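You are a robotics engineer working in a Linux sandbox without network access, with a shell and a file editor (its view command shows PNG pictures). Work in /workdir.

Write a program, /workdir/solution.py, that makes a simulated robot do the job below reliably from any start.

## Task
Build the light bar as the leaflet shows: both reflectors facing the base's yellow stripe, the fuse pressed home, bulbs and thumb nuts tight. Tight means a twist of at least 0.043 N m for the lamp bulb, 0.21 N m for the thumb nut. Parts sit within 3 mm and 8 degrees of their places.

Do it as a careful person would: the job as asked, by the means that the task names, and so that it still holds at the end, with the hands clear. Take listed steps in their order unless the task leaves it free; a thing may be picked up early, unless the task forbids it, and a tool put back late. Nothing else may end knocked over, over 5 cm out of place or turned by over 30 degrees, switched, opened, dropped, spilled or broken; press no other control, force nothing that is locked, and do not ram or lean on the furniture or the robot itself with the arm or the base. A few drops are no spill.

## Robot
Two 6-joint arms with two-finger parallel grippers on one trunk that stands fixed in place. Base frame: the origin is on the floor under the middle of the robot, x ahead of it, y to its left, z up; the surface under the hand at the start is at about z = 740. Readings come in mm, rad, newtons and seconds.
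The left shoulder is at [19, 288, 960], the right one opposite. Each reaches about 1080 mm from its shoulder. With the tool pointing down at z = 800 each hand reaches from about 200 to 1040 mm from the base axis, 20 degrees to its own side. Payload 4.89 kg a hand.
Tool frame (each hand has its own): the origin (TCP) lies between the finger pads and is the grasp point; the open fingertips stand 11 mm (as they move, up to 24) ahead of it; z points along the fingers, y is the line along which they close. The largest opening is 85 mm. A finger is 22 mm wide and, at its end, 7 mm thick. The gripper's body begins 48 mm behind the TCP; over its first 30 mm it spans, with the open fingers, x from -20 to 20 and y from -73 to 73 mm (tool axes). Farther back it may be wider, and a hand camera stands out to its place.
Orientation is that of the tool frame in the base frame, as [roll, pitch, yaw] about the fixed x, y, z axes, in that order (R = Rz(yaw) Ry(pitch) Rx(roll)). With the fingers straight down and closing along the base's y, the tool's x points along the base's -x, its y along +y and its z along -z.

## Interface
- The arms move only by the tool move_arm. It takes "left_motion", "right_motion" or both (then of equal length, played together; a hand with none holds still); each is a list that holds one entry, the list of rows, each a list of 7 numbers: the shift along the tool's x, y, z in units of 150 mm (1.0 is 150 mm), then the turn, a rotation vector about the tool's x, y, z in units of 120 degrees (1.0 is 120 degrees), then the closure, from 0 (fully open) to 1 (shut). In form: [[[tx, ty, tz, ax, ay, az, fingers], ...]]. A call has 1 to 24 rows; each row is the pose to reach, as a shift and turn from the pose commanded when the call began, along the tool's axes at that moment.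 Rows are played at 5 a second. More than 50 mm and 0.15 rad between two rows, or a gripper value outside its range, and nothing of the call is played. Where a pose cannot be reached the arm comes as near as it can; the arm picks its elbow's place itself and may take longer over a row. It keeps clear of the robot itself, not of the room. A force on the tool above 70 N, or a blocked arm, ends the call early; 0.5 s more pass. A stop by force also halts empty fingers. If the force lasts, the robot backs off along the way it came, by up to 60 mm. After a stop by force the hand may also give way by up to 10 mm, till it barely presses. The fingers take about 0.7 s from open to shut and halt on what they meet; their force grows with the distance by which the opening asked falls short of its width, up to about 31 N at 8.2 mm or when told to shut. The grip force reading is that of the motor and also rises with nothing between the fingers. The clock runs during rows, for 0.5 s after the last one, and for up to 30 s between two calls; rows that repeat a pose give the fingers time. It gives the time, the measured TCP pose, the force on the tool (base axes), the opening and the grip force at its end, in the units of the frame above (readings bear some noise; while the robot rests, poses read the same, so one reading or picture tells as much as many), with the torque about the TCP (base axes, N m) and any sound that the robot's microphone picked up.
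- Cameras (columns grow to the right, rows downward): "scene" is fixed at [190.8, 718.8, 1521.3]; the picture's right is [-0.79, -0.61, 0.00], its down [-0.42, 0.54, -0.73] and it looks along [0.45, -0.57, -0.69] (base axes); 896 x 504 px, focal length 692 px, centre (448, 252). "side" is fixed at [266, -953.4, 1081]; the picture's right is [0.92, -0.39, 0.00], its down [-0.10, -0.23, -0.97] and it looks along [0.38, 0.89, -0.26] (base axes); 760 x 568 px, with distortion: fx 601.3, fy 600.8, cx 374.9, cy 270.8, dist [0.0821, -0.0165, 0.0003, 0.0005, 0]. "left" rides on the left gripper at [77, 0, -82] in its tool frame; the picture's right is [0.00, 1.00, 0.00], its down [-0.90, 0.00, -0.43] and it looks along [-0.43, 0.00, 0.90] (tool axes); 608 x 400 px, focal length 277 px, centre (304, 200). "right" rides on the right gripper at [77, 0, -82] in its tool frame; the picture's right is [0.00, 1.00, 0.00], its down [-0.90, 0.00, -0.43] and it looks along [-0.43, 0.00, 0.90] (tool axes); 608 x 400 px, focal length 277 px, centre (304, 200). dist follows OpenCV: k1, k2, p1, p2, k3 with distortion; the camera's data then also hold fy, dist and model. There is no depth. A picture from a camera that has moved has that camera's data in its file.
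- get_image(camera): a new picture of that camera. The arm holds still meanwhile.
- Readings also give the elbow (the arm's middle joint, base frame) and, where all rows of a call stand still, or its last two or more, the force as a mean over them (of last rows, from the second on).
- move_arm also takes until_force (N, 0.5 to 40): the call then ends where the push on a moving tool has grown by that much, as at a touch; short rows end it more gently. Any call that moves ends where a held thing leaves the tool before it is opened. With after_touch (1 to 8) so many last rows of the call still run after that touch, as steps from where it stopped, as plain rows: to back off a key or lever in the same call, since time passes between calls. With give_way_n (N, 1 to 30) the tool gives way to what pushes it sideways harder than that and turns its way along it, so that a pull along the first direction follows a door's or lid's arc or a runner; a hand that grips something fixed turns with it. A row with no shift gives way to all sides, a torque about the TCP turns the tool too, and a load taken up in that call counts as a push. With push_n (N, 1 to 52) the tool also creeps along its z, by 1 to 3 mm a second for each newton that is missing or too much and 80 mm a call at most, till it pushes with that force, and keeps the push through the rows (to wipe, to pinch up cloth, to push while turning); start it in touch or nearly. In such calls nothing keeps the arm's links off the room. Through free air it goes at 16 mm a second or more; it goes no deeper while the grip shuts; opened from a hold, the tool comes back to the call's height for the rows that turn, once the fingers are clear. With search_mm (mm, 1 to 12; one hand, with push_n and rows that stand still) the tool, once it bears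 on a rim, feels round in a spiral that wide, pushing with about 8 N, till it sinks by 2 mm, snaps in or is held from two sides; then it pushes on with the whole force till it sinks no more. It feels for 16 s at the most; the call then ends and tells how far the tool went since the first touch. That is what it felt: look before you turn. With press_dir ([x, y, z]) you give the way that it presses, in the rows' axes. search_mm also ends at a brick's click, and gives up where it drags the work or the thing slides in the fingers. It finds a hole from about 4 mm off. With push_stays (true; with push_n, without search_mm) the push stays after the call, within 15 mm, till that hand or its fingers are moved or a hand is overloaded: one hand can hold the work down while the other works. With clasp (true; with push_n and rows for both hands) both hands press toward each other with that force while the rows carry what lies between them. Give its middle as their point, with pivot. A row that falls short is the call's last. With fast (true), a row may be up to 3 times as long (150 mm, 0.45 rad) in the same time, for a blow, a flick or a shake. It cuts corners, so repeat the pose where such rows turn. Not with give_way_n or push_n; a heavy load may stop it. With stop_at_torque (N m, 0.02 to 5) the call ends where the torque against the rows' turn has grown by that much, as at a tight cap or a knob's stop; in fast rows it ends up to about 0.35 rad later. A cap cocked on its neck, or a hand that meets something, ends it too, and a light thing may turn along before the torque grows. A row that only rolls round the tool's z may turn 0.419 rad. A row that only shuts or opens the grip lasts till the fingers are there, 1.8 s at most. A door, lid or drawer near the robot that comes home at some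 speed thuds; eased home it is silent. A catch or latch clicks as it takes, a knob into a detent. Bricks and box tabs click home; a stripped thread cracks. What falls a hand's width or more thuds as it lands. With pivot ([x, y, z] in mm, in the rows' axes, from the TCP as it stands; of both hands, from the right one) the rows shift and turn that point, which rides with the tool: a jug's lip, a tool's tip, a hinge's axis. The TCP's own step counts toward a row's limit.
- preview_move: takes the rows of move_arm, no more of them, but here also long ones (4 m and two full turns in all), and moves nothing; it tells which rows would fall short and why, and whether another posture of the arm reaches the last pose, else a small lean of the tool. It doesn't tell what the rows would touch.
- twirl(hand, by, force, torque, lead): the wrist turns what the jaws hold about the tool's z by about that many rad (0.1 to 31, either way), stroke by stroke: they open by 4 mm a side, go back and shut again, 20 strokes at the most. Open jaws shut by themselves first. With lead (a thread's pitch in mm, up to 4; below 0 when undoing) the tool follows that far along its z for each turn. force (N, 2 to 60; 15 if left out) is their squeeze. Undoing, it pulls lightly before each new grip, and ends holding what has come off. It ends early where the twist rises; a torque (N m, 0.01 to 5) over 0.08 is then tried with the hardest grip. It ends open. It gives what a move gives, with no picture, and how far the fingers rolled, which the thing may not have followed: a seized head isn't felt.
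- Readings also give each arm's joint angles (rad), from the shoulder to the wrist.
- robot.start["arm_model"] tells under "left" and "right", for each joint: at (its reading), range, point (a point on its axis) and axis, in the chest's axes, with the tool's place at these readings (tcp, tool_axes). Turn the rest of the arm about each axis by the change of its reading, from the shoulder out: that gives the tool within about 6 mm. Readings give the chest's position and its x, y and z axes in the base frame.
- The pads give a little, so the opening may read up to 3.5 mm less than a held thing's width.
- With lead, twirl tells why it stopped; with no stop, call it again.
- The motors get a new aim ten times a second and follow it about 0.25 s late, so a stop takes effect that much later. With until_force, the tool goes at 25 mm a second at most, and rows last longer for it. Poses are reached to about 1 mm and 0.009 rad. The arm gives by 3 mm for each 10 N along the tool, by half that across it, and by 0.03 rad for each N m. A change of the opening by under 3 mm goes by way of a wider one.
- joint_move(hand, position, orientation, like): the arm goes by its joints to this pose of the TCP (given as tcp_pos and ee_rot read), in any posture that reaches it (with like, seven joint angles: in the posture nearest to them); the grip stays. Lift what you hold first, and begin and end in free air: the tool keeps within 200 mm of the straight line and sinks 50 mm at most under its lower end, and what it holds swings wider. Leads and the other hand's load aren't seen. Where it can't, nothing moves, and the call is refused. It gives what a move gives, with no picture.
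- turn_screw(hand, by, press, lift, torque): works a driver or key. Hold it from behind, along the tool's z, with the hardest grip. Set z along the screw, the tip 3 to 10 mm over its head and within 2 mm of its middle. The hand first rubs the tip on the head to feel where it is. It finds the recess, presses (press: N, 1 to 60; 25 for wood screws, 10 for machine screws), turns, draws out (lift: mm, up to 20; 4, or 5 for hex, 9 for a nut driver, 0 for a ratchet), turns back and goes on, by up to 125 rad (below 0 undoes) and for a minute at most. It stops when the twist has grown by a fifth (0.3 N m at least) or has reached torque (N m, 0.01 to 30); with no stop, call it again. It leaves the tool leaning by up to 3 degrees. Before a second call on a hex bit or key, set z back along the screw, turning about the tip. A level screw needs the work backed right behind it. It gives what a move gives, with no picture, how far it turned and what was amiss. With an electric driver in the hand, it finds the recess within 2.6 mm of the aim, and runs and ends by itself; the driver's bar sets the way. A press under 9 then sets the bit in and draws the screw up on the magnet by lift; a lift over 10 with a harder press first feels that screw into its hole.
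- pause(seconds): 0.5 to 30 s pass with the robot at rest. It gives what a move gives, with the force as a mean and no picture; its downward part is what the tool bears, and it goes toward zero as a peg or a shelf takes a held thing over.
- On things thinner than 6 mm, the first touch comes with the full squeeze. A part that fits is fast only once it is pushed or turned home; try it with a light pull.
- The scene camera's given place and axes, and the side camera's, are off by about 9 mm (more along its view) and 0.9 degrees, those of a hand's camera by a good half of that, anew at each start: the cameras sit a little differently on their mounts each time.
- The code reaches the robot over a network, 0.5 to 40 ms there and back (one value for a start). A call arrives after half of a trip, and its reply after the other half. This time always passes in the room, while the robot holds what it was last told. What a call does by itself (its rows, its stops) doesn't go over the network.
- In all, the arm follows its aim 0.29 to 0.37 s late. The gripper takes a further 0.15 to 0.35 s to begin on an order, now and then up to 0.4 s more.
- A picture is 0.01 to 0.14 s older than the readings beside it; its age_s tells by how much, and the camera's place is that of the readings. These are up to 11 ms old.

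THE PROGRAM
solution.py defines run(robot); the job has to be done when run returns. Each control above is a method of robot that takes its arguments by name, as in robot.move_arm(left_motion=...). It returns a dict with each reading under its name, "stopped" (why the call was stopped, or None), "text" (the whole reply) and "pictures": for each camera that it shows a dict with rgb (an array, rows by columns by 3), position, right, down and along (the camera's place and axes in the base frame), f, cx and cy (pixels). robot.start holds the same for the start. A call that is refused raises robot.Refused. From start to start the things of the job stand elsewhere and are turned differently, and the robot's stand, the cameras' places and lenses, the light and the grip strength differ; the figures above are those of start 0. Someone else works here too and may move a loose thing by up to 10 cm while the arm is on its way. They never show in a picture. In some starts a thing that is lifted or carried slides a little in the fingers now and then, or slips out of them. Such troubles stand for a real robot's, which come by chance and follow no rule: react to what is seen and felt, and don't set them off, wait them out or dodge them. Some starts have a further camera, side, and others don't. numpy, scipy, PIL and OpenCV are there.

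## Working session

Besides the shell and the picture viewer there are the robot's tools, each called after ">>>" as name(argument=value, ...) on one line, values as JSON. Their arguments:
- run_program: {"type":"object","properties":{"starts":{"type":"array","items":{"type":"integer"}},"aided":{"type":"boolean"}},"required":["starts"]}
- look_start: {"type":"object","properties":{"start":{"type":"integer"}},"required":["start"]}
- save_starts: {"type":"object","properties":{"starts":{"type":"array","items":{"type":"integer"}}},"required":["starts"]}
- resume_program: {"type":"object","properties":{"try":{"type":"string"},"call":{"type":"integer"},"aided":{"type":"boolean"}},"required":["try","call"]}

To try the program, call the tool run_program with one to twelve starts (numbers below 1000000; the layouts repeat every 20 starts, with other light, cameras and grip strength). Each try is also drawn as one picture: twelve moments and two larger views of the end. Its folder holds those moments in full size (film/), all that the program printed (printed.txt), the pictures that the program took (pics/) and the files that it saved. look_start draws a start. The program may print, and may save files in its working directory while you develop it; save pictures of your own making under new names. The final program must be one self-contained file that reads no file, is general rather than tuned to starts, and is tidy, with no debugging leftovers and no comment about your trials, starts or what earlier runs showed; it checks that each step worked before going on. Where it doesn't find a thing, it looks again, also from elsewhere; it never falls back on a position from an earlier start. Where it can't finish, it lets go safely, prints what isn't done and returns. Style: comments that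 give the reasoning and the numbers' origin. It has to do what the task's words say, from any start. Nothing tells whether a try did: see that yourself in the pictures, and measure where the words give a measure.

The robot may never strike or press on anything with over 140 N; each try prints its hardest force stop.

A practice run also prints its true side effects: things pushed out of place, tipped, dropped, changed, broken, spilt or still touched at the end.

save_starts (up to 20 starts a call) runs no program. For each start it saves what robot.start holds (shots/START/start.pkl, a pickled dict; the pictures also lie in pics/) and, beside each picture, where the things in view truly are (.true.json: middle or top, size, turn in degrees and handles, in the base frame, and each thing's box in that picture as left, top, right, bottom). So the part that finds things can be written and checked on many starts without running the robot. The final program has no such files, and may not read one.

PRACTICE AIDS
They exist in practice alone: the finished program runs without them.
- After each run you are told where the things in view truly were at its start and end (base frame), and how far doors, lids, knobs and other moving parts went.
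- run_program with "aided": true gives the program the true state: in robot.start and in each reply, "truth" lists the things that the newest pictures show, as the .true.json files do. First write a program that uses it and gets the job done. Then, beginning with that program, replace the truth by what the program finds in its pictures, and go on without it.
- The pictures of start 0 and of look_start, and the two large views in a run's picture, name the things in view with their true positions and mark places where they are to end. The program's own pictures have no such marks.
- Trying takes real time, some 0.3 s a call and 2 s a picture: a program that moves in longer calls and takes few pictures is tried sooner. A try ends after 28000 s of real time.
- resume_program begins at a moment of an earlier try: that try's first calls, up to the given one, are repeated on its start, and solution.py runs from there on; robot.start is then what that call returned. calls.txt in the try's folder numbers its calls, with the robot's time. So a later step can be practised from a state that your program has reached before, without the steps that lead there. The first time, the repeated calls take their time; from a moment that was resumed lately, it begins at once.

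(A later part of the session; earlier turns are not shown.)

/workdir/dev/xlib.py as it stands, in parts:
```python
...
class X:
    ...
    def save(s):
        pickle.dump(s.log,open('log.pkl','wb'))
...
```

>>> run_program(starts=[220,221,222,223,224,225,226,227,228,229])

```text
start 220: the program ran to its end; ended at 1766 s after 776 calls; force stops 0; side effects: none; picture: runs/021_start220/film.png
truly, at the start (base frame, mm): light bar base middle [719.0, -56.0, 802.0], turned -91.0 degrees; thrust bush middle [573.0, -63.0, 745.0], turned -31.0 degrees; gear wheel middle [591.0, 219.0, 749.0], turned -32.0 degrees; worm motor middle [504.0, 258.0, 749.0], turned -35.0 degrees; lamp reflector middle [729.0, 477.0, 770.0], turned -170.0 degrees; lens dome middle [784.0, 327.0, 794.0], turned -107.0 degrees; thrust bush middle [534.0, -193.0, 745.0], turned -47.0 degrees; gear wheel middle [486.0, -427.0, 749.0], turned -94.0 degrees; worm motor middle [483.0, -267.0, 749.0], turned 59.0 degrees; lamp reflector middle [602.0, -477.0, 770.0], turned -89.0 degrees; lens dome middle [783.0, -357.0, 794.0], turned -42.0 degrees; diamond mirror middle [714.0, 202.0, 775.0], turned -42.0 degrees; centre cover middle [581.0, -321.0, 790.0], turned -4.0 degrees; lamp bulb middle [637.0, 337.0, 764.0], turned 69.0 degrees; thumb nut middle [578.0, -134.0, 748.0], turned 84.0 degrees; lamp bulb middle [599.0, 286.0, 764.0], turned -101.0 degrees
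truly, at the end (base frame, mm): light bar base middle [719.0, -56.0, 802.0], turned -91.0 degrees; thrust bush middle [722.0, 50.0, 759.0], turned -47.0 degrees; gear wheel middle [721.0, 49.0, 773.0], turned -91.0 degrees; worm motor middle [745.0, 15.0, 769.0], turned -91.0 degrees; lamp reflector middle [724.0, 49.0, 804.0], turned -91.0 degrees; lens dome middle [721.0, 40.0, 808.0], turned 88.0 degrees; thrust bush middle [716.0, -160.0, 759.0], turned -36.0 degrees; gear wheel middle [716.0, -161.0, 773.0], turned 89.0 degrees; worm motor middle [741.0, -128.0, 769.0], turned -91.0 degrees; lamp reflector middle [719.0, -161.0, 804.0], turned -91.0 degrees; lens dome middle [717.0, -152.0, 808.0], turned -91.0 degrees; diamond mirror middle [719.0, -56.0, 789.0], turned -136.0 degrees; centre cover middle [719.0, -56.0, 812.0], turned 89.0 degrees; lamp bulb middle [721.0, 49.0, 801.0], turned 35.0 degrees; thumb nut middle [759.0, -57.0, 859.0], turned 49.0 degrees; lamp bulb middle [716.0, -161.0, 801.0], turned -129.0 degrees
Trying again: the gear could not be reached: the fingers met something.
Trying again: the red dome does not seem to sit in its place.
The light bar is built.

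start 221: the program ran to its end; ended at 1464 s after 581 calls; force stops 0; side effects: none; picture: runs/021_start221/film.png
truly, at the start (base frame, mm): light bar base middle [753.0, -140.0, 802.0], turned -94.0 degrees; thrust bush middle [726.0, -378.0, 745.0], turned 88.0 degrees; gear wheel middle [519.0, 157.0, 749.0], turned -103.0 degrees; worm motor middle [930.0, 189.0, 749.0], turned -20.0 degrees; lamp reflector middle [601.0, 160.0, 770.0], turned -71.0 degrees; lens dome middle [738.0, 177.0, 794.0], turned 17.0 degrees; thrust bush middle [609.0, -240.0, 745.0], turned -95.0 degrees; gear wheel middle [511.0, -317.0, 749.0], turned -156.0 degrees; worm motor middle [529.0, -223.0, 749.0], turned -170.0 degrees; lamp reflector middle [578.0, -591.0, 770.0], turned -12.0 degrees; lens dome middle [836.0, -459.0, 794.0], turned 92.0 degrees; diamond mirror middle [606.0, -160.0, 775.0], turned 156.0 degrees; centre cover middle [676.0, -464.0, 790.0], turned -83.0 degrees; lamp bulb middle [537.0, 243.0, 764.0], turned -114.0 degrees; thumb nut middle [505.0, -61.0, 748.0], turned -106.0 degrees; lamp bulb middle [633.0, -38.0, 764.0], turned -150.0 degrees
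truly, at the end (base frame, mm): light bar base middle [753.0, -140.0, 802.0], turned -94.0 degrees; thrust bush middle [746.0, -244.0, 759.0], turned 143.0 degrees; gear wheel middle [760.0, -36.0, 773.0], turned -93.0 degrees; worm motor middle [781.0, -70.0, 769.0], turned -93.0 degrees; lamp reflector middle [762.0, -36.0, 804.0], turned -94.0 degrees; lens dome middle [759.0, -44.0, 808.0], turned 87.0 degrees; thrust bush middle [760.0, -36.0, 759.0], turned -147.0 degrees; gear wheel middle [747.0, -245.0, 773.0], turned -94.0 degrees; worm motor middle [772.0, -213.0, 769.0], turned -94.0 degrees; lamp reflector middle [749.0, -245.0, 804.0], turned -94.0 degrees; lens dome middle [747.0, -236.0, 808.0], turned -94.0 degrees; diamond mirror middle [753.0, -140.0, 789.0], turned -139.0 degrees; centre cover middle [753.0, -140.0, 812.0], turned 86.0 degrees; lamp bulb middle [759.0, -35.0, 801.0], turned -135.0 degrees; thumb nut middle [713.0, -138.0, 859.0], turned 42.0 degrees; lamp bulb middle [746.0, -245.0, 801.0], turned -165.0 degrees
The light bar is built.

start 222: the program ran to its end; ended at 1473 s after 623 calls; force stops 0; side effects: none; picture: runs/021_start222/film.png
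truly, at the start (base frame, mm): light bar base middle [785.0, -80.0, 802.0], turned -90.0 degrees; thrust bush middle [544.0, 3.0, 745.0], turned -145.0 degrees; gear wheel middle [773.0, 303.0, 749.0], turned 126.0 degrees; worm motor middle [729.0, 211.0, 749.0], turned -148.0 degrees; lamp reflector middle [709.0, 420.0, 770.0], turned 112.0 degrees; lens dome middle [972.0, 231.0, 794.0], turned 133.0 degrees; thrust bush middle [560.0, -120.0, 745.0], turned 130.0 degrees; gear wheel middle [625.0, -279.0, 749.0], turned 161.0 degrees; worm motor middle [579.0, -409.0, 749.0], turned 163.0 degrees; lamp reflector middle [741.0, -369.0, 770.0], turned -133.0 degrees; lens dome middle [893.0, -468.0, 794.0], turned 126.0 degrees; diamond mirror middle [548.0, 298.0, 775.0], turned -54.0 degrees; centre cover middle [688.0, -590.0, 790.0], turned 70.0 degrees; lamp bulb middle [892.0, -54.0, 764.0], turned -89.0 degrees; thumb nut middle [849.0, -306.0, 748.0], turned -57.0 degrees; lamp bulb middle [674.0, 22.0, 764.0], turned 87.0 degrees
truly, at the end (base frame, mm): light bar base middle [785.0, -80.0, 802.0], turned -90.0 degrees; thrust bush middle [785.0, 25.0, 759.0], turned -145.0 degrees; gear wheel middle [784.0, 25.0, 773.0], turned 90.0 degrees; worm motor middle [809.0, -9.0, 769.0], turned -90.0 degrees; lamp reflector middle [787.0, 25.0, 804.0], turned -90.0 degrees; lens dome middle [784.0, 16.0, 808.0], turned 90.0 degrees; thrust bush middle [785.0, -185.0, 759.0], turned 108.0 degrees; gear wheel middle [785.0, -184.0, 773.0], turned -90.0 degrees; worm motor middle [809.0, -151.0, 769.0], turned -90.0 degrees; lamp reflector middle [787.0, -184.0, 804.0], turned -91.0 degrees; lens dome middle [785.0, -176.0, 808.0], turned -90.0 degrees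; diamond mirror middle [784.0, -80.0, 789.0], turned -134.0 degrees; centre cover middle [785.0, -81.0, 812.0], turned -90.0 degrees; lamp bulb middle [785.0, -185.0, 801.0], turned -66.0 degrees; thumb nut middle [825.0, -80.0, 859.0], turned -169.0 degrees; lamp bulb middle [785.0, 25.0, 801.0], turned 81.0 degrees
The light bar is built.

start 223: the program ran to its end; ended at 1642 s after 700 calls; force stops 0; side effects: none; picture: runs/021_start223/film.png
truly, at the start (base frame, mm): light bar base middle [802.0, -97.0, 802.0], turned -93.0 degrees; thrust bush middle [835.0, -355.0, 745.0], turned 48.0 degrees; gear wheel middle [580.0, 121.0, 749.0], turned -96.0 degrees; worm motor middle [608.0, 370.0, 749.0], turned 137.0 degrees; lamp reflector middle [660.0, 103.0, 770.0], turned 8.0 degrees; lens dome middle [815.0, 212.0, 794.0], turned -70.0 degrees; thrust bush middle [676.0, -298.0, 745.0], turned 88.0 degrees; gear wheel middle [599.0, -394.0, 749.0], turned -87.0 degrees; worm motor middle [784.0, -587.0, 749.0], turned -38.0 degrees; lamp reflector middle [626.0, -230.0, 770.0], turned -22.0 degrees; lens dome middle [937.0, -478.0, 794.0], turned -90.0 degrees; diamond mirror middle [623.0, 183.0, 775.0], turned 102.0 degrees; centre cover middle [686.0, -406.0, 790.0], turned 0.0 degrees; lamp bulb middle [556.0, 52.0, 764.0], turned 3.0 degrees; thumb nut middle [587.0, -155.0, 748.0], turned 36.0 degrees; lamp bulb middle [604.0, 244.0, 764.0], turned -63.0 degrees
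truly, at the end (base frame, mm): light bar base middle [802.0, -97.0, 802.0], turned -93.0 degrees; thrust bush middle [796.0, -202.0, 759.0], turned 43.0 degrees; gear wheel middle [808.0, 8.0, 773.0], turned -93.0 degrees; worm motor middle [830.0, -27.0, 769.0], turned -93.0 degrees; lamp reflector middle [811.0, 7.0, 804.0], turned -93.0 degrees; lens dome middle [807.0, 0.0, 808.0], turned 87.0 degrees; thrust bush middle [807.0, 7.0, 759.0], turned 164.0 degrees; gear wheel middle [797.0, -202.0, 773.0], turned -93.0 degrees; worm motor middle [822.0, -170.0, 769.0], turned -93.0 degrees; lamp reflector middle [799.0, -202.0, 804.0], turned -95.0 degrees; lens dome middle [797.0, -194.0, 808.0], turned -93.0 degrees; diamond mirror middle [802.0, -97.0, 789.0], turned 132.0 degrees; centre cover middle [802.0, -98.0, 812.0], turned 87.0 degrees; lamp bulb middle [796.0, -202.0, 801.0], turned -25.0 degrees; thumb nut middle [762.0, -95.0, 859.0], turned -2.0 degrees; lamp bulb middle [808.0, 8.0, 801.0], turned -58.0 degrees
The light bar is built.

start 224: the program ran to its end; ended at 1589 s after 671 calls; force stops 0; side effects: none; picture: runs/021_start224/film.png
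truly, at the start (base frame, mm): light bar base middle [800.0, -25.0, 802.0], turned -95.0 degrees; thrust bush middle [649.0, -63.0, 745.0], turned -177.0 degrees; gear wheel middle [659.0, 241.0, 749.0], turned -100.0 degrees; worm motor middle [763.0, 239.0, 749.0], turned 53.0 degrees; lamp reflector middle [603.0, 397.0, 770.0], turned -111.0 degrees; lens dome middle [749.0, 398.0, 794.0], turned 164.0 degrees; thrust bush middle [589.0, -88.0, 745.0], turned 76.0 degrees; gear wheel middle [633.0, -183.0, 749.0], turned -16.0 degrees; worm motor middle [596.0, -359.0, 749.0], turned -23.0 degrees; lamp reflector middle [573.0, -444.0, 770.0], turned 101.0 degrees; lens dome middle [1002.0, -346.0, 794.0], turned 41.0 degrees; diamond mirror middle [548.0, 166.0, 775.0], turned 169.0 degrees; centre cover middle [794.0, -473.0, 790.0], turned -121.0 degrees; lamp bulb middle [583.0, 301.0, 764.0], turned -23.0 degrees; thumb nut middle [552.0, -210.0, 748.0], turned -133.0 degrees; lamp bulb middle [554.0, 118.0, 764.0], turned -24.0 degrees
truly, at the end (base frame, mm): light bar base middle [799.0, -25.0, 802.0], turned -95.0 degrees; thrust bush middle [808.0, 79.0, 759.0], turned -152.0 degrees; gear wheel middle [808.0, 80.0, 773.0], turned 86.0 degrees; worm motor middle [829.0, 44.0, 769.0], turned -94.0 degrees; lamp reflector middle [810.0, 79.0, 804.0], turned -94.0 degrees; lens dome middle [808.0, 71.0, 808.0], turned 85.0 degrees; thrust bush middle [791.0, -129.0, 759.0], turned 88.0 degrees; gear wheel middle [792.0, -130.0, 773.0], turned 85.0 degrees; worm motor middle [818.0, -98.0, 769.0], turned -95.0 degrees; lamp reflector middle [793.0, -130.0, 804.0], turned -95.0 degrees; lens dome middle [792.0, -121.0, 808.0], turned -95.0 degrees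; diamond mirror middle [800.0, -25.0, 789.0], turned 130.0 degrees; centre cover middle [799.0, -26.0, 812.0], turned -95.0 degrees; lamp bulb middle [808.0, 80.0, 801.0], turned -18.0 degrees; thumb nut middle [760.0, -22.0, 859.0], turned -168.0 degrees; lamp bulb middle [791.0, -130.0, 801.0], turned -67.0 degrees
Trying again: the bush is not where it was.
The light bar is built.

start 225: the program ran to its end; ended at 1482 s after 597 calls; force stops 0; side effects: none; picture: runs/021_start225/film.png
truly, at the start (base frame, mm): light bar base middle [812.0, 68.0, 802.0], turned -91.0 degrees; thrust bush middle [604.0, 271.0, 745.0], turned 30.0 degrees; gear wheel middle [620.0, 524.0, 749.0], turned 135.0 degrees; worm motor middle [726.0, 565.0, 749.0], turned 71.0 degrees; lamp reflector middle [711.0, 384.0, 770.0], turned -56.0 degrees; lens dome middle [929.0, 451.0, 794.0], turned 118.0 degrees; thrust bush middle [540.0, -126.0, 745.0], turned 133.0 degrees; gear wheel middle [646.0, -134.0, 749.0], turned -107.0 degrees; worm motor middle [565.0, -290.0, 749.0], turned 21.0 degrees; lamp reflector middle [781.0, -303.0, 770.0], turned 91.0 degrees; lens dome middle [906.0, -323.0, 794.0], turned -87.0 degrees; diamond mirror middle [609.0, 455.0, 775.0], turned -98.0 degrees; centre cover middle [652.0, -304.0, 790.0], turned 19.0 degrees; lamp bulb middle [792.0, 285.0, 764.0], turned -164.0 degrees; thumb nut middle [676.0, 19.0, 748.0], turned 72.0 degrees; lamp bulb middle [711.0, 318.0, 764.0], turned 111.0 degrees
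truly, at the end (base frame, mm): light bar base middle [811.0, 68.0, 802.0], turned -91.0 degrees; thrust bush middle [813.0, 173.0, 759.0], turned 31.0 degrees; gear wheel middle [813.0, 174.0, 773.0], turned 89.0 degrees; worm motor middle [837.0, 139.0, 769.0], turned -90.0 degrees; lamp reflector middle [815.0, 173.0, 804.0], turned -91.0 degrees; lens dome middle [813.0, 165.0, 808.0], turned 90.0 degrees; thrust bush middle [811.0, -36.0, 759.0], turned 142.0 degrees; gear wheel middle [810.0, -37.0, 773.0], turned -90.0 degrees; worm motor middle [835.0, -3.0, 769.0], turned -91.0 degrees; lamp reflector middle [813.0, -37.0, 804.0], turned -91.0 degrees; lens dome middle [811.0, -27.0, 808.0], turned -90.0 degrees; diamond mirror middle [812.0, 68.0, 789.0], turned -136.0 degrees; centre cover middle [812.0, 68.0, 812.0], turned 89.0 degrees; lamp bulb middle [810.0, -37.0, 801.0], turned 173.0 degrees; thumb nut middle [851.0, 68.0, 859.0], turned 58.0 degrees; lamp bulb middle [812.0, 173.0, 801.0], turned 104.0 degrees
Trying again: the reflector is not where it was.
The light bar is built.

start 226: the program ran to its end; ended at 1517 s after 650 calls; force stops 0; side effects: none; picture: runs/021_start226/film.png
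truly, at the start (base frame, mm): light bar base middle [735.0, -30.0, 802.0], turned -90.0 degrees; thrust bush middle [621.0, -89.0, 745.0], turned 13.0 degrees; gear wheel middle [638.0, 260.0, 749.0], turned 50.0 degrees; worm motor middle [844.0, 434.0, 749.0], turned 83.0 degrees; lamp reflector middle [578.0, 336.0, 770.0], turned -1.0 degrees; lens dome middle [786.0, 291.0, 794.0], turned 89.0 degrees; thrust bush middle [581.0, -221.0, 745.0], turned 24.0 degrees; gear wheel middle [508.0, -275.0, 749.0], turned -92.0 degrees; worm motor middle [549.0, -346.0, 749.0], turned -110.0 degrees; lamp reflector middle [849.0, -215.0, 770.0], turned -77.0 degrees; lens dome middle [700.0, -335.0, 794.0], turned -82.0 degrees; diamond mirror middle [576.0, 180.0, 775.0], turned 77.0 degrees; centre cover middle [677.0, -505.0, 790.0], turned 71.0 degrees; lamp bulb middle [687.0, 460.0, 764.0], turned -8.0 degrees; thumb nut middle [612.0, -163.0, 748.0], turned 133.0 degrees; lamp bulb middle [514.0, -29.0, 764.0], turned -71.0 degrees
truly, at the end (base frame, mm): light bar base middle [735.0, -30.0, 802.0], turned -90.0 degrees; thrust bush middle [734.0, 75.0, 759.0], turned 1.0 degrees; gear wheel middle [735.0, 75.0, 773.0], turned -91.0 degrees; worm motor middle [759.0, 41.0, 769.0], turned -90.0 degrees; lamp reflector middle [737.0, 75.0, 804.0], turned -90.0 degrees; lens dome middle [736.0, 66.0, 808.0], turned 90.0 degrees; thrust bush middle [735.0, -135.0, 759.0], turned 19.0 degrees; gear wheel middle [735.0, -135.0, 773.0], turned -90.0 degrees; worm motor middle [759.0, -101.0, 769.0], turned -90.0 degrees; lamp reflector middle [737.0, -135.0, 804.0], turned -90.0 degrees; lens dome middle [735.0, -127.0, 808.0], turned -91.0 degrees; diamond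 mirror middle [735.0, -31.0, 789.0], turned 45.0 degrees; centre cover middle [735.0, -30.0, 812.0], turned -90.0 degrees; lamp bulb middle [735.0, 75.0, 801.0], turned -48.0 degrees; thumb nut middle [775.0, -30.0, 859.0], turned 116.0 degrees; lamp bulb middle [735.0, -135.0, 801.0], turned -95.0 degrees
The light bar is built.

start 227: the program ran to its end; ended at 1460 s after 623 calls; force stops 0; side effects: none; picture: runs/021_start227/film.png
truly, at the start (base frame, mm): light bar base middle [678.0, -113.0, 802.0], turned -92.0 degrees; thrust bush middle [491.0, 84.0, 745.0], turned 50.0 degrees; gear wheel middle [411.0, 86.0, 749.0], turned -88.0 degrees; worm motor middle [697.0, 244.0, 749.0], turned -166.0 degrees; lamp reflector middle [537.0, 166.0, 770.0], turned 162.0 degrees; lens dome middle [568.0, 292.0, 794.0], turned 81.0 degrees; thrust bush middle [455.0, -415.0, 745.0], turned -101.0 degrees; gear wheel middle [501.0, -317.0, 749.0], turned 32.0 degrees; worm motor middle [512.0, -436.0, 749.0], turned 11.0 degrees; lamp reflector middle [562.0, -611.0, 770.0], turned 104.0 degrees; lens dome middle [827.0, -505.0, 794.0], turned 103.0 degrees; diamond mirror middle [524.0, -119.0, 775.0], turned 35.0 degrees; centre cover middle [622.0, -436.0, 790.0], turned 5.0 degrees; lamp bulb middle [412.0, -15.0, 764.0], turned -158.0 degrees; thumb nut middle [493.0, -183.0, 748.0], turned 110.0 degrees; lamp bulb middle [550.0, 45.0, 764.0], turned -160.0 degrees
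truly, at the end (base frame, mm): light bar base middle [677.0, -113.0, 802.0], turned -92.0 degrees; thrust bush middle [681.0, -9.0, 759.0], turned 44.0 degrees; gear wheel middle [681.0, -9.0, 773.0], turned -92.0 degrees; worm motor middle [704.0, -43.0, 769.0], turned -92.0 degrees; lamp reflector middle [683.0, -9.0, 804.0], turned -92.0 degrees; lens dome middle [681.0, -17.0, 808.0], turned 88.0 degrees; thrust bush middle [674.0, -218.0, 759.0], turned -89.0 degrees; gear wheel middle [674.0, -218.0, 773.0], turned 88.0 degrees; worm motor middle [698.0, -186.0, 769.0], turned -92.0 degrees; lamp reflector middle [676.0, -218.0, 804.0], turned -92.0 degrees; lens dome middle [674.0, -210.0, 808.0], turned -92.0 degrees; diamond mirror middle [677.0, -114.0, 789.0], turned 43.0 degrees; centre cover middle [678.0, -114.0, 812.0], turned 87.0 degrees; lamp bulb middle [673.0, -218.0, 801.0], turned 178.0 degrees; thumb nut middle [637.0, -112.0, 859.0], turned 72.0 degrees; lamp bulb middle [681.0, -8.0, 801.0], turned -157.0 degrees
Trying again: the gear is not where it was.
The light bar is built.

start 228: the program ran to its end; ended at 1497 s after 619 calls; force stops 0; side effects: none; picture: runs/021_start228/film.png
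truly, at the start (base frame, mm): light bar base middle [818.0, 37.0, 802.0], turned -94.0 degrees; thrust bush middle [687.0, -39.0, 745.0], turned -96.0 degrees; gear wheel middle [600.0, 280.0, 749.0], turned 8.0 degrees; worm motor middle [578.0, 368.0, 749.0], turned 161.0 degrees; lamp reflector middle [748.0, 281.0, 770.0], turned -77.0 degrees; lens dome middle [1034.0, 289.0, 794.0], turned 78.0 degrees; thrust bush middle [626.0, -153.0, 745.0], turned 2.0 degrees; gear wheel middle [833.0, -424.0, 749.0], turned -45.0 degrees; worm motor middle [616.0, -236.0, 749.0], turned 134.0 degrees; lamp reflector middle [628.0, -321.0, 770.0], turned -95.0 degrees; lens dome middle [854.0, -249.0, 794.0], turned 92.0 degrees; diamond mirror middle [700.0, 478.0, 775.0], turned -29.0 degrees; centre cover middle [712.0, -269.0, 790.0], turned -10.0 degrees; lamp bulb middle [685.0, 94.0, 764.0], turned -132.0 degrees; thumb nut middle [650.0, -90.0, 748.0], turned -166.0 degrees; lamp bulb middle [670.0, 350.0, 764.0], turned 156.0 degrees
truly, at the end (base frame, mm): light bar base middle [819.0, 37.0, 802.0], turned -94.0 degrees; thrust bush middle [826.0, 142.0, 759.0], turned -67.0 degrees; gear wheel middle [825.0, 142.0, 773.0], turned -93.0 degrees; worm motor middle [846.0, 107.0, 769.0], turned -93.0 degrees; lamp reflector middle [828.0, 141.0, 804.0], turned -93.0 degrees; lens dome middle [824.0, 133.0, 808.0], turned 86.0 degrees; thrust bush middle [812.0, -68.0, 759.0], turned 18.0 degrees; gear wheel middle [812.0, -68.0, 773.0], turned 86.0 degrees; worm motor middle [838.0, -36.0, 769.0], turned -93.0 degrees; lamp reflector middle [814.0, -68.0, 804.0], turned -94.0 degrees; lens dome middle [812.0, -59.0, 808.0], turned -93.0 degrees; diamond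 mirror middle [819.0, 37.0, 789.0], turned -138.0 degrees; centre cover middle [818.0, 37.0, 812.0], turned 86.0 degrees; lamp bulb middle [812.0, -68.0, 801.0], turned -137.0 degrees; thumb nut middle [858.0, 34.0, 859.0], turned -176.0 degrees; lamp bulb middle [825.0, 142.0, 801.0], turned 145.0 degrees
The light bar is built.

start 229: the program ran to its end; ended at 1474 s after 588 calls; force stops 0; side effects: none; picture: runs/021_start229/film.png
truly, at the start (base frame, mm): light bar base middle [722.0, -66.0, 802.0], turned -88.0 degrees; thrust bush middle [596.0, 35.0, 745.0], turned -89.0 degrees; gear wheel middle [538.0, 154.0, 749.0], turned 54.0 degrees; worm motor middle [456.0, 122.0, 749.0], turned 24.0 degrees; lamp reflector middle [689.0, 166.0, 770.0], turned -27.0 degrees; lens dome middle [647.0, 351.0, 794.0], turned -69.0 degrees; thrust bush middle [565.0, -107.0, 745.0], turned 9.0 degrees; gear wheel middle [483.0, -293.0, 749.0], turned -87.0 degrees; worm motor middle [564.0, -316.0, 749.0], turned -65.0 degrees; lamp reflector middle [535.0, -495.0, 770.0], turned -18.0 degrees; lens dome middle [826.0, -447.0, 794.0], turned 25.0 degrees; diamond mirror middle [504.0, 283.0, 775.0], turned 178.0 degrees; centre cover middle [665.0, -387.0, 790.0], turned 10.0 degrees; lamp bulb middle [505.0, -177.0, 764.0], turned -125.0 degrees; thumb nut middle [447.0, -110.0, 748.0], turned 164.0 degrees; lamp bulb middle [609.0, 175.0, 764.0], turned -107.0 degrees
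truly, at the end (base frame, mm): light bar base middle [722.0, -66.0, 802.0], turned -88.0 degrees; thrust bush middle [719.0, 39.0, 759.0], turned -90.0 degrees; gear wheel middle [719.0, 38.0, 773.0], turned -88.0 degrees; worm motor middle [744.0, 6.0, 769.0], turned -88.0 degrees; lamp reflector middle [721.0, 38.0, 804.0], turned -87.0 degrees; lens dome middle [719.0, 30.0, 808.0], turned 92.0 degrees; thrust bush middle [725.0, -171.0, 759.0], turned -7.0 degrees; gear wheel middle [725.0, -171.0, 773.0], turned 91.0 degrees; worm motor middle [748.0, -136.0, 769.0], turned -88.0 degrees; lamp reflector middle [727.0, -171.0, 804.0], turned -89.0 degrees; lens dome middle [725.0, -162.0, 808.0], turned -88.0 degrees; diamond mirror middle [722.0, -66.0, 789.0], turned 138.0 degrees; centre cover middle [722.0, -66.0, 812.0], turned 92.0 degrees; lamp bulb middle [725.0, -171.0, 801.0], turned -133.0 degrees; thumb nut middle [762.0, -65.0, 859.0], turned 115.0 degrees; lamp bulb middle [719.0, 39.0, 801.0], turned -118.0 degrees
The light bar is built.
```

View /workdir/runs/021_start220/film.png

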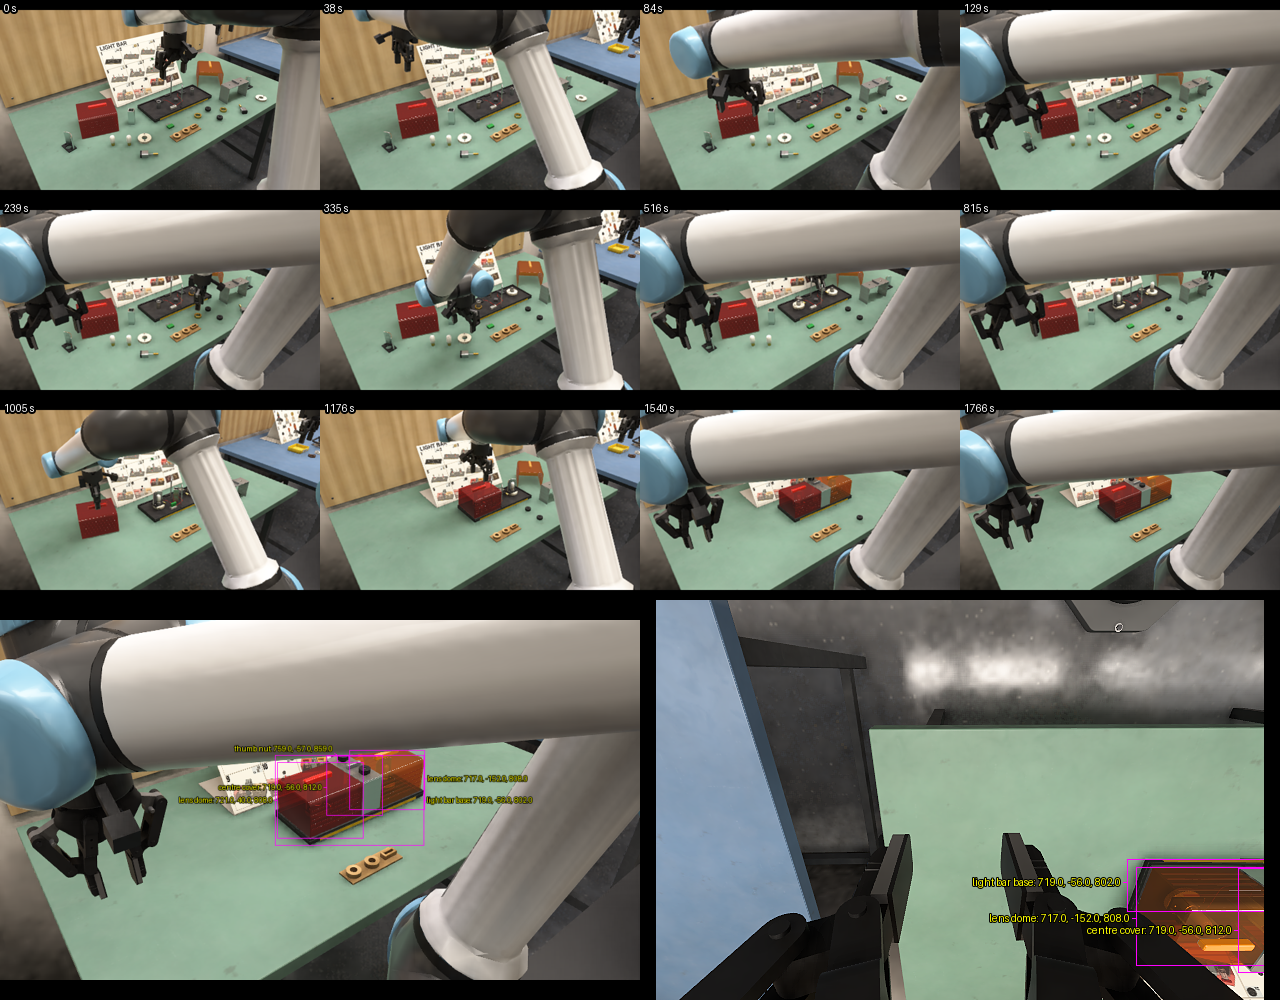

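```bash
cd /workdir; ls runs/021_start220 runs/021_start220/film; wc runs/021_start220/calls.txt; ls runs/021_start220/pics | wc -l
```

```text
runs/021_start220:
calls.txt
film
film.png
pics
printed.txt
solution.py

runs/021_start220/film:
00_0s.png
01_38s.png
02_84s.png
03_129s.png
04_239s.png
05_335s.png
06_516s.png
07_815s.png
08_1005s.png
09_1176s.png
10_1540s.png
11_1766s.png
  776  3104 16074 runs/021_start220/calls.txt
288
```

```bash
cd /workdir; cat > /tmp/ends.py <<'E'
import sys,glob
from PIL import Image,ImageDraw
runs=sorted(glob.glob('/workdir/runs/%s_*'%sys.argv[1]))
W,H=456,300
im=Image.new('RGB',(W*4,H*((len(runs)+3)//4)))
for i,r in enumerate(runs):
    p=sorted(glob.glob(r+'/pics/*.png'))[-1]
    t=Image.open(p).convert('RGB').resize((W,H));ImageDraw.Draw(t).text((4,4),r[-8:]+' '+p.split('/')[-1],fill=(255,0,255))
    im.paste(t,((i%4)*W,(i//4)*H))
im.save('/workdir/tmp/ends.png')
E
python /tmp/ends.py 021; grep -n "twirl" runs/021_start220/calls.txt; ls runs/021_start220/pics | grep png | tr '\n' ' '; head -5 runs/021_start220/calls.txt
```

```text
326:326 634.6 s twirl
350:350 733.5 s twirl
731:731 1438.2 s twirl
732:732 1503.8 s twirl
733:733 1539.8 s twirl
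768:768 1654.0 s twirl
769:769 1718.3 s twirl
770:770 1754.6 s twirl
000_left.png 000_right.png 000_scene.png 000_side.png 006_left.png 011_left.png 015_left.png 018_left.png 022_left.png 025_left.png 030_left.png 034_left.png 039_left.png 045_left.png 050_left.png 055_left.png 059_left.png 064_left.png 068_left.png 077_right.png 082_right.png 086_right.png 089_right.png 093_right.png 096_right.png 100_right.png 103_right.png 109_right.png 114_right.png 119_right.png 122_right.png 127_right.png 130_right.png 136_right.png 144_right.png 148_right.png 159_right.png 165_right.png 174_right.png 177_right.png 185_right.png 192_right.png 203_right.png 206_right.png 216_right.png 223_left.png 235_left.png 238_left.png 241_left.png 244_left.png 248_left.png 253_left.png 262_left.png 265_left.png 281_left.png 288_left.png 296_left.png 299_left.png 306_left.png 315_right.png 325_right.png 328_right.png 344_right.png 352_left.png 363_left.png 366_left.png 374_left.png 379_left.png 388_left.png 392_left.png 400_left.png 405_left.png 413_left.png 417_left.png 425_left.png 433_left.png 440_right.png 451_right.png 455_right.png 465_right.png 472_right.png 480_left.png 489_left.png 492_left.png 505_left.png 511_left.png 522_left.png 525_left.png 540_left.png 545_left.png 548_left.png 552_left.png 556_left.png 559_left.png 563_left.png 574_left.png 578_left.png 588_left.png 592_left.png 604_left.png 611_right.png 614_right.png 618_right.png 622_right.png 625_right.png 628_right.png 632_right.png 637_right.png 640_right.png 644_right.png 652_left.png 655_left.png 660_left.png 670_left.png 673_left.png 680_left.png 687_right.png 690_right.png 694_right.png 698_right.png 702_right.png 706_right.png 716_right.png 719_right.png 724_right.png 728_right.png 731_right.png 735_right.png 739_right.png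 742_right.png 751_right.png 754_right.png 760_right.png 766_right.png 770_right.png 774_right.png 782_right.png 785_right.png 796_right.png 800_right.png 804_right.png 812_right.png 815_right.png 835_right.png 1 4.3 s move_arm
2 5.2 s move_arm
3 7.9 s move_arm
4 8.9 s pause
5 8.9 s get_image
```

View /workdir/tmp/ends.png

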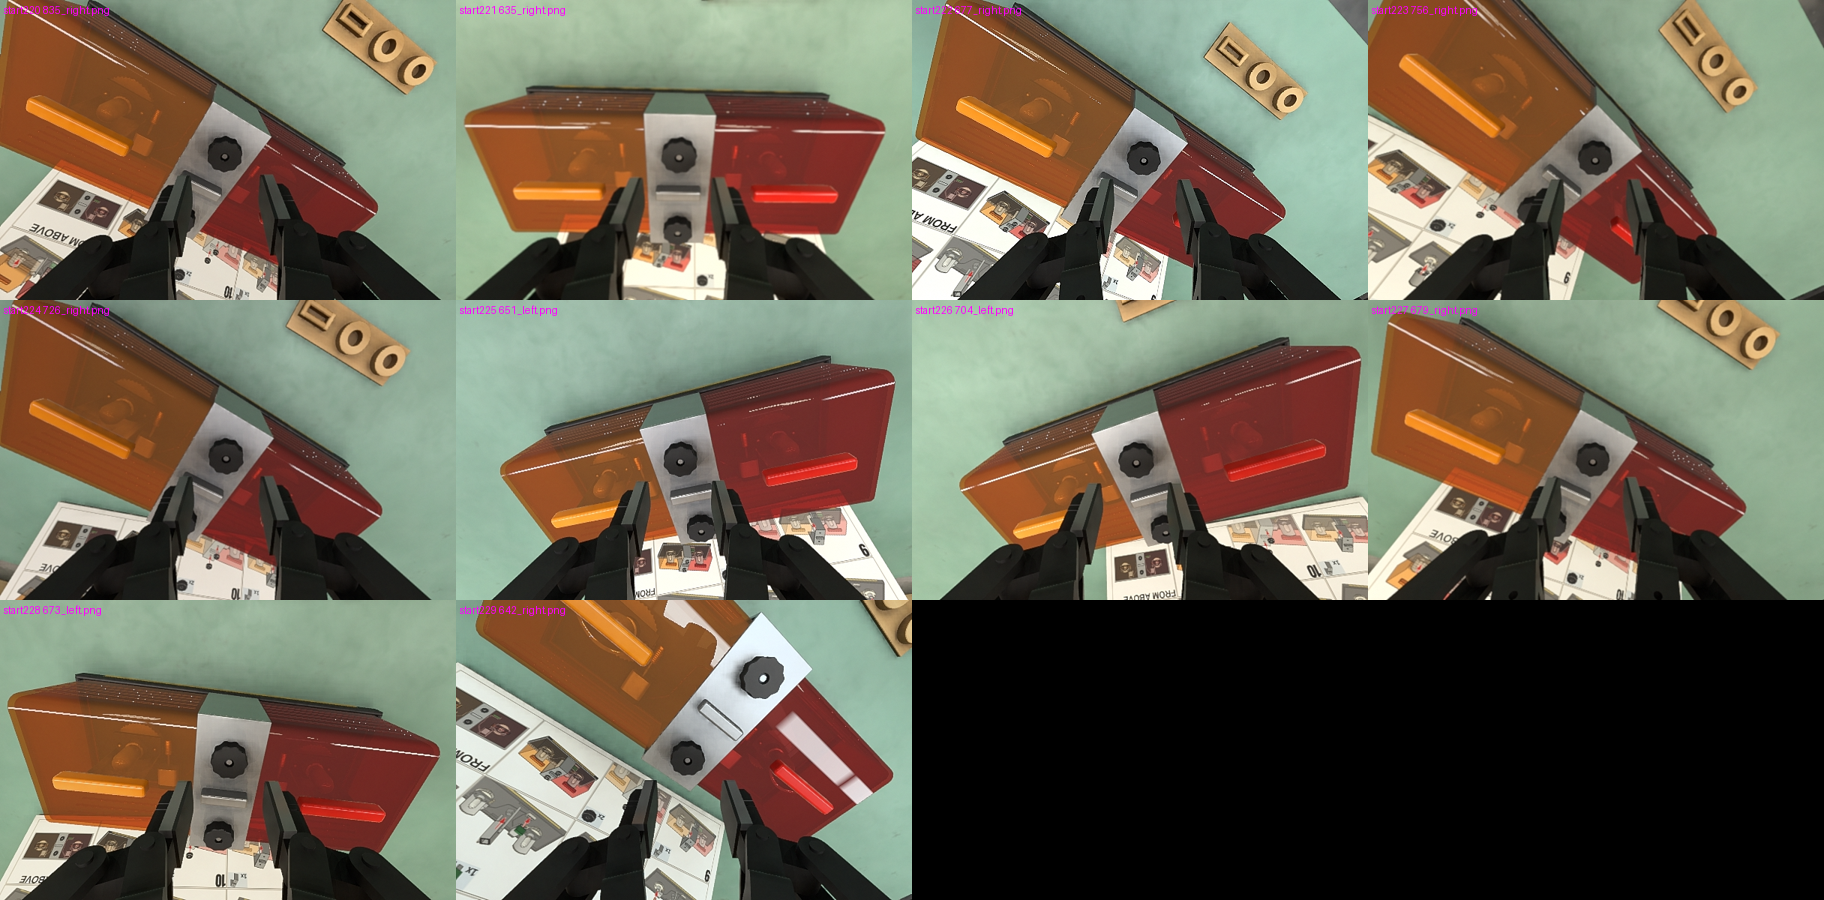

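```bash
cd /workdir/dev; cat cs.py; python cs.py 021_start220 223 281 0.7; cp ../tmp/cs.png ../tmp/csa.png; python cs.py 021_start220 540 690 0.5; cp ../tmp/cs.png ../tmp/csb.png
```

```text
# cs.py RUN FIRST LAST -> contact sheet of hand pictures (by ordinal)
import sys,glob,os,cv2,numpy as np
run=sys.argv[1];a,b=int(sys.argv[2]),int(sys.argv[3]);sc=float(sys.argv[4]) if len(sys.argv)>4 else .5
fs=sorted([f for f in glob.glob(f'/workdir/runs/{run}/pics/*.png') if not os.path.basename(f).startswith('000_')],key=lambda f:int(os.path.basename(f).split('_')[0]))
ims=[]
for i in range(a,min(b,len(fs))):
    im=cv2.resize(cv2.imread(fs[i]),None,fx=sc,fy=sc,interpolation=cv2.INTER_AREA);cv2.putText(im,f'{i} {os.path.basename(fs[i])[:-4]}',(3,14),0,.5,(0,255,255),1);ims.append(im)
n=max(1,int(1830/ims[0].shape[1]))
while len(ims)%n: ims.append(ims[0]*0)
cv2.imwrite('/workdir/tmp/cs.png',np.vstack([np.hstack(ims[i:i+n]) for i in range(0,len(ims),n)]));print(len(fs))Traceback (most recent call last):
  File "/workdir/dev/cs.py", line 8, in <module>
    n=max(1,int(1830/ims[0].shape[1]))
                     ~~~^^^
IndexError: list index out of range
Traceback (most recent call last):
  File "/workdir/dev/cs.py", line 8, in <module>
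    n=max(1,int(1830/ims[0].shape[1]))
                     ~~~^^^
IndexError: list index out of range
```

View /workdir/tmp/csa.png

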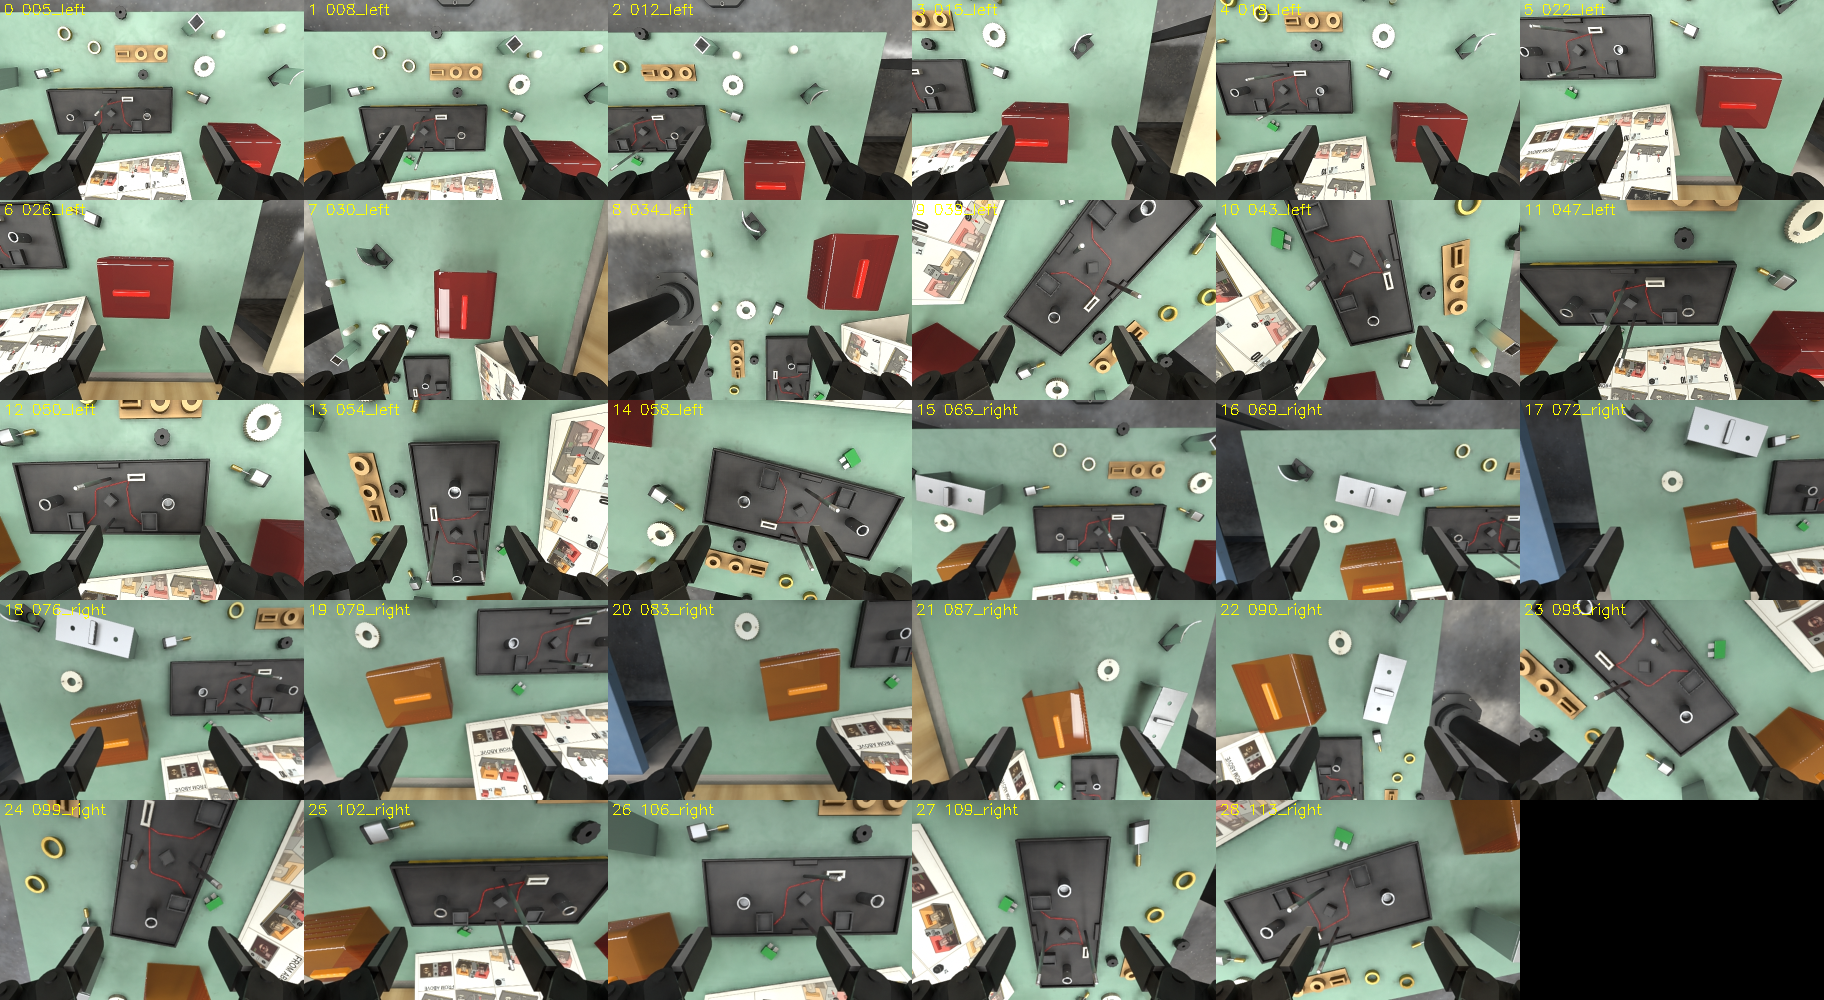

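View /workdir/tmp/csb.png

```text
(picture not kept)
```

```bash
cd /workdir/dev; python cs.py 021_start220 38 50 0.7; cp ../tmp/cs.png ../tmp/csa.png; python cs.py 021_start220 84 120 0.5; cp ../tmp/cs.png ../tmp/csb.png
```

```text
140
140
```

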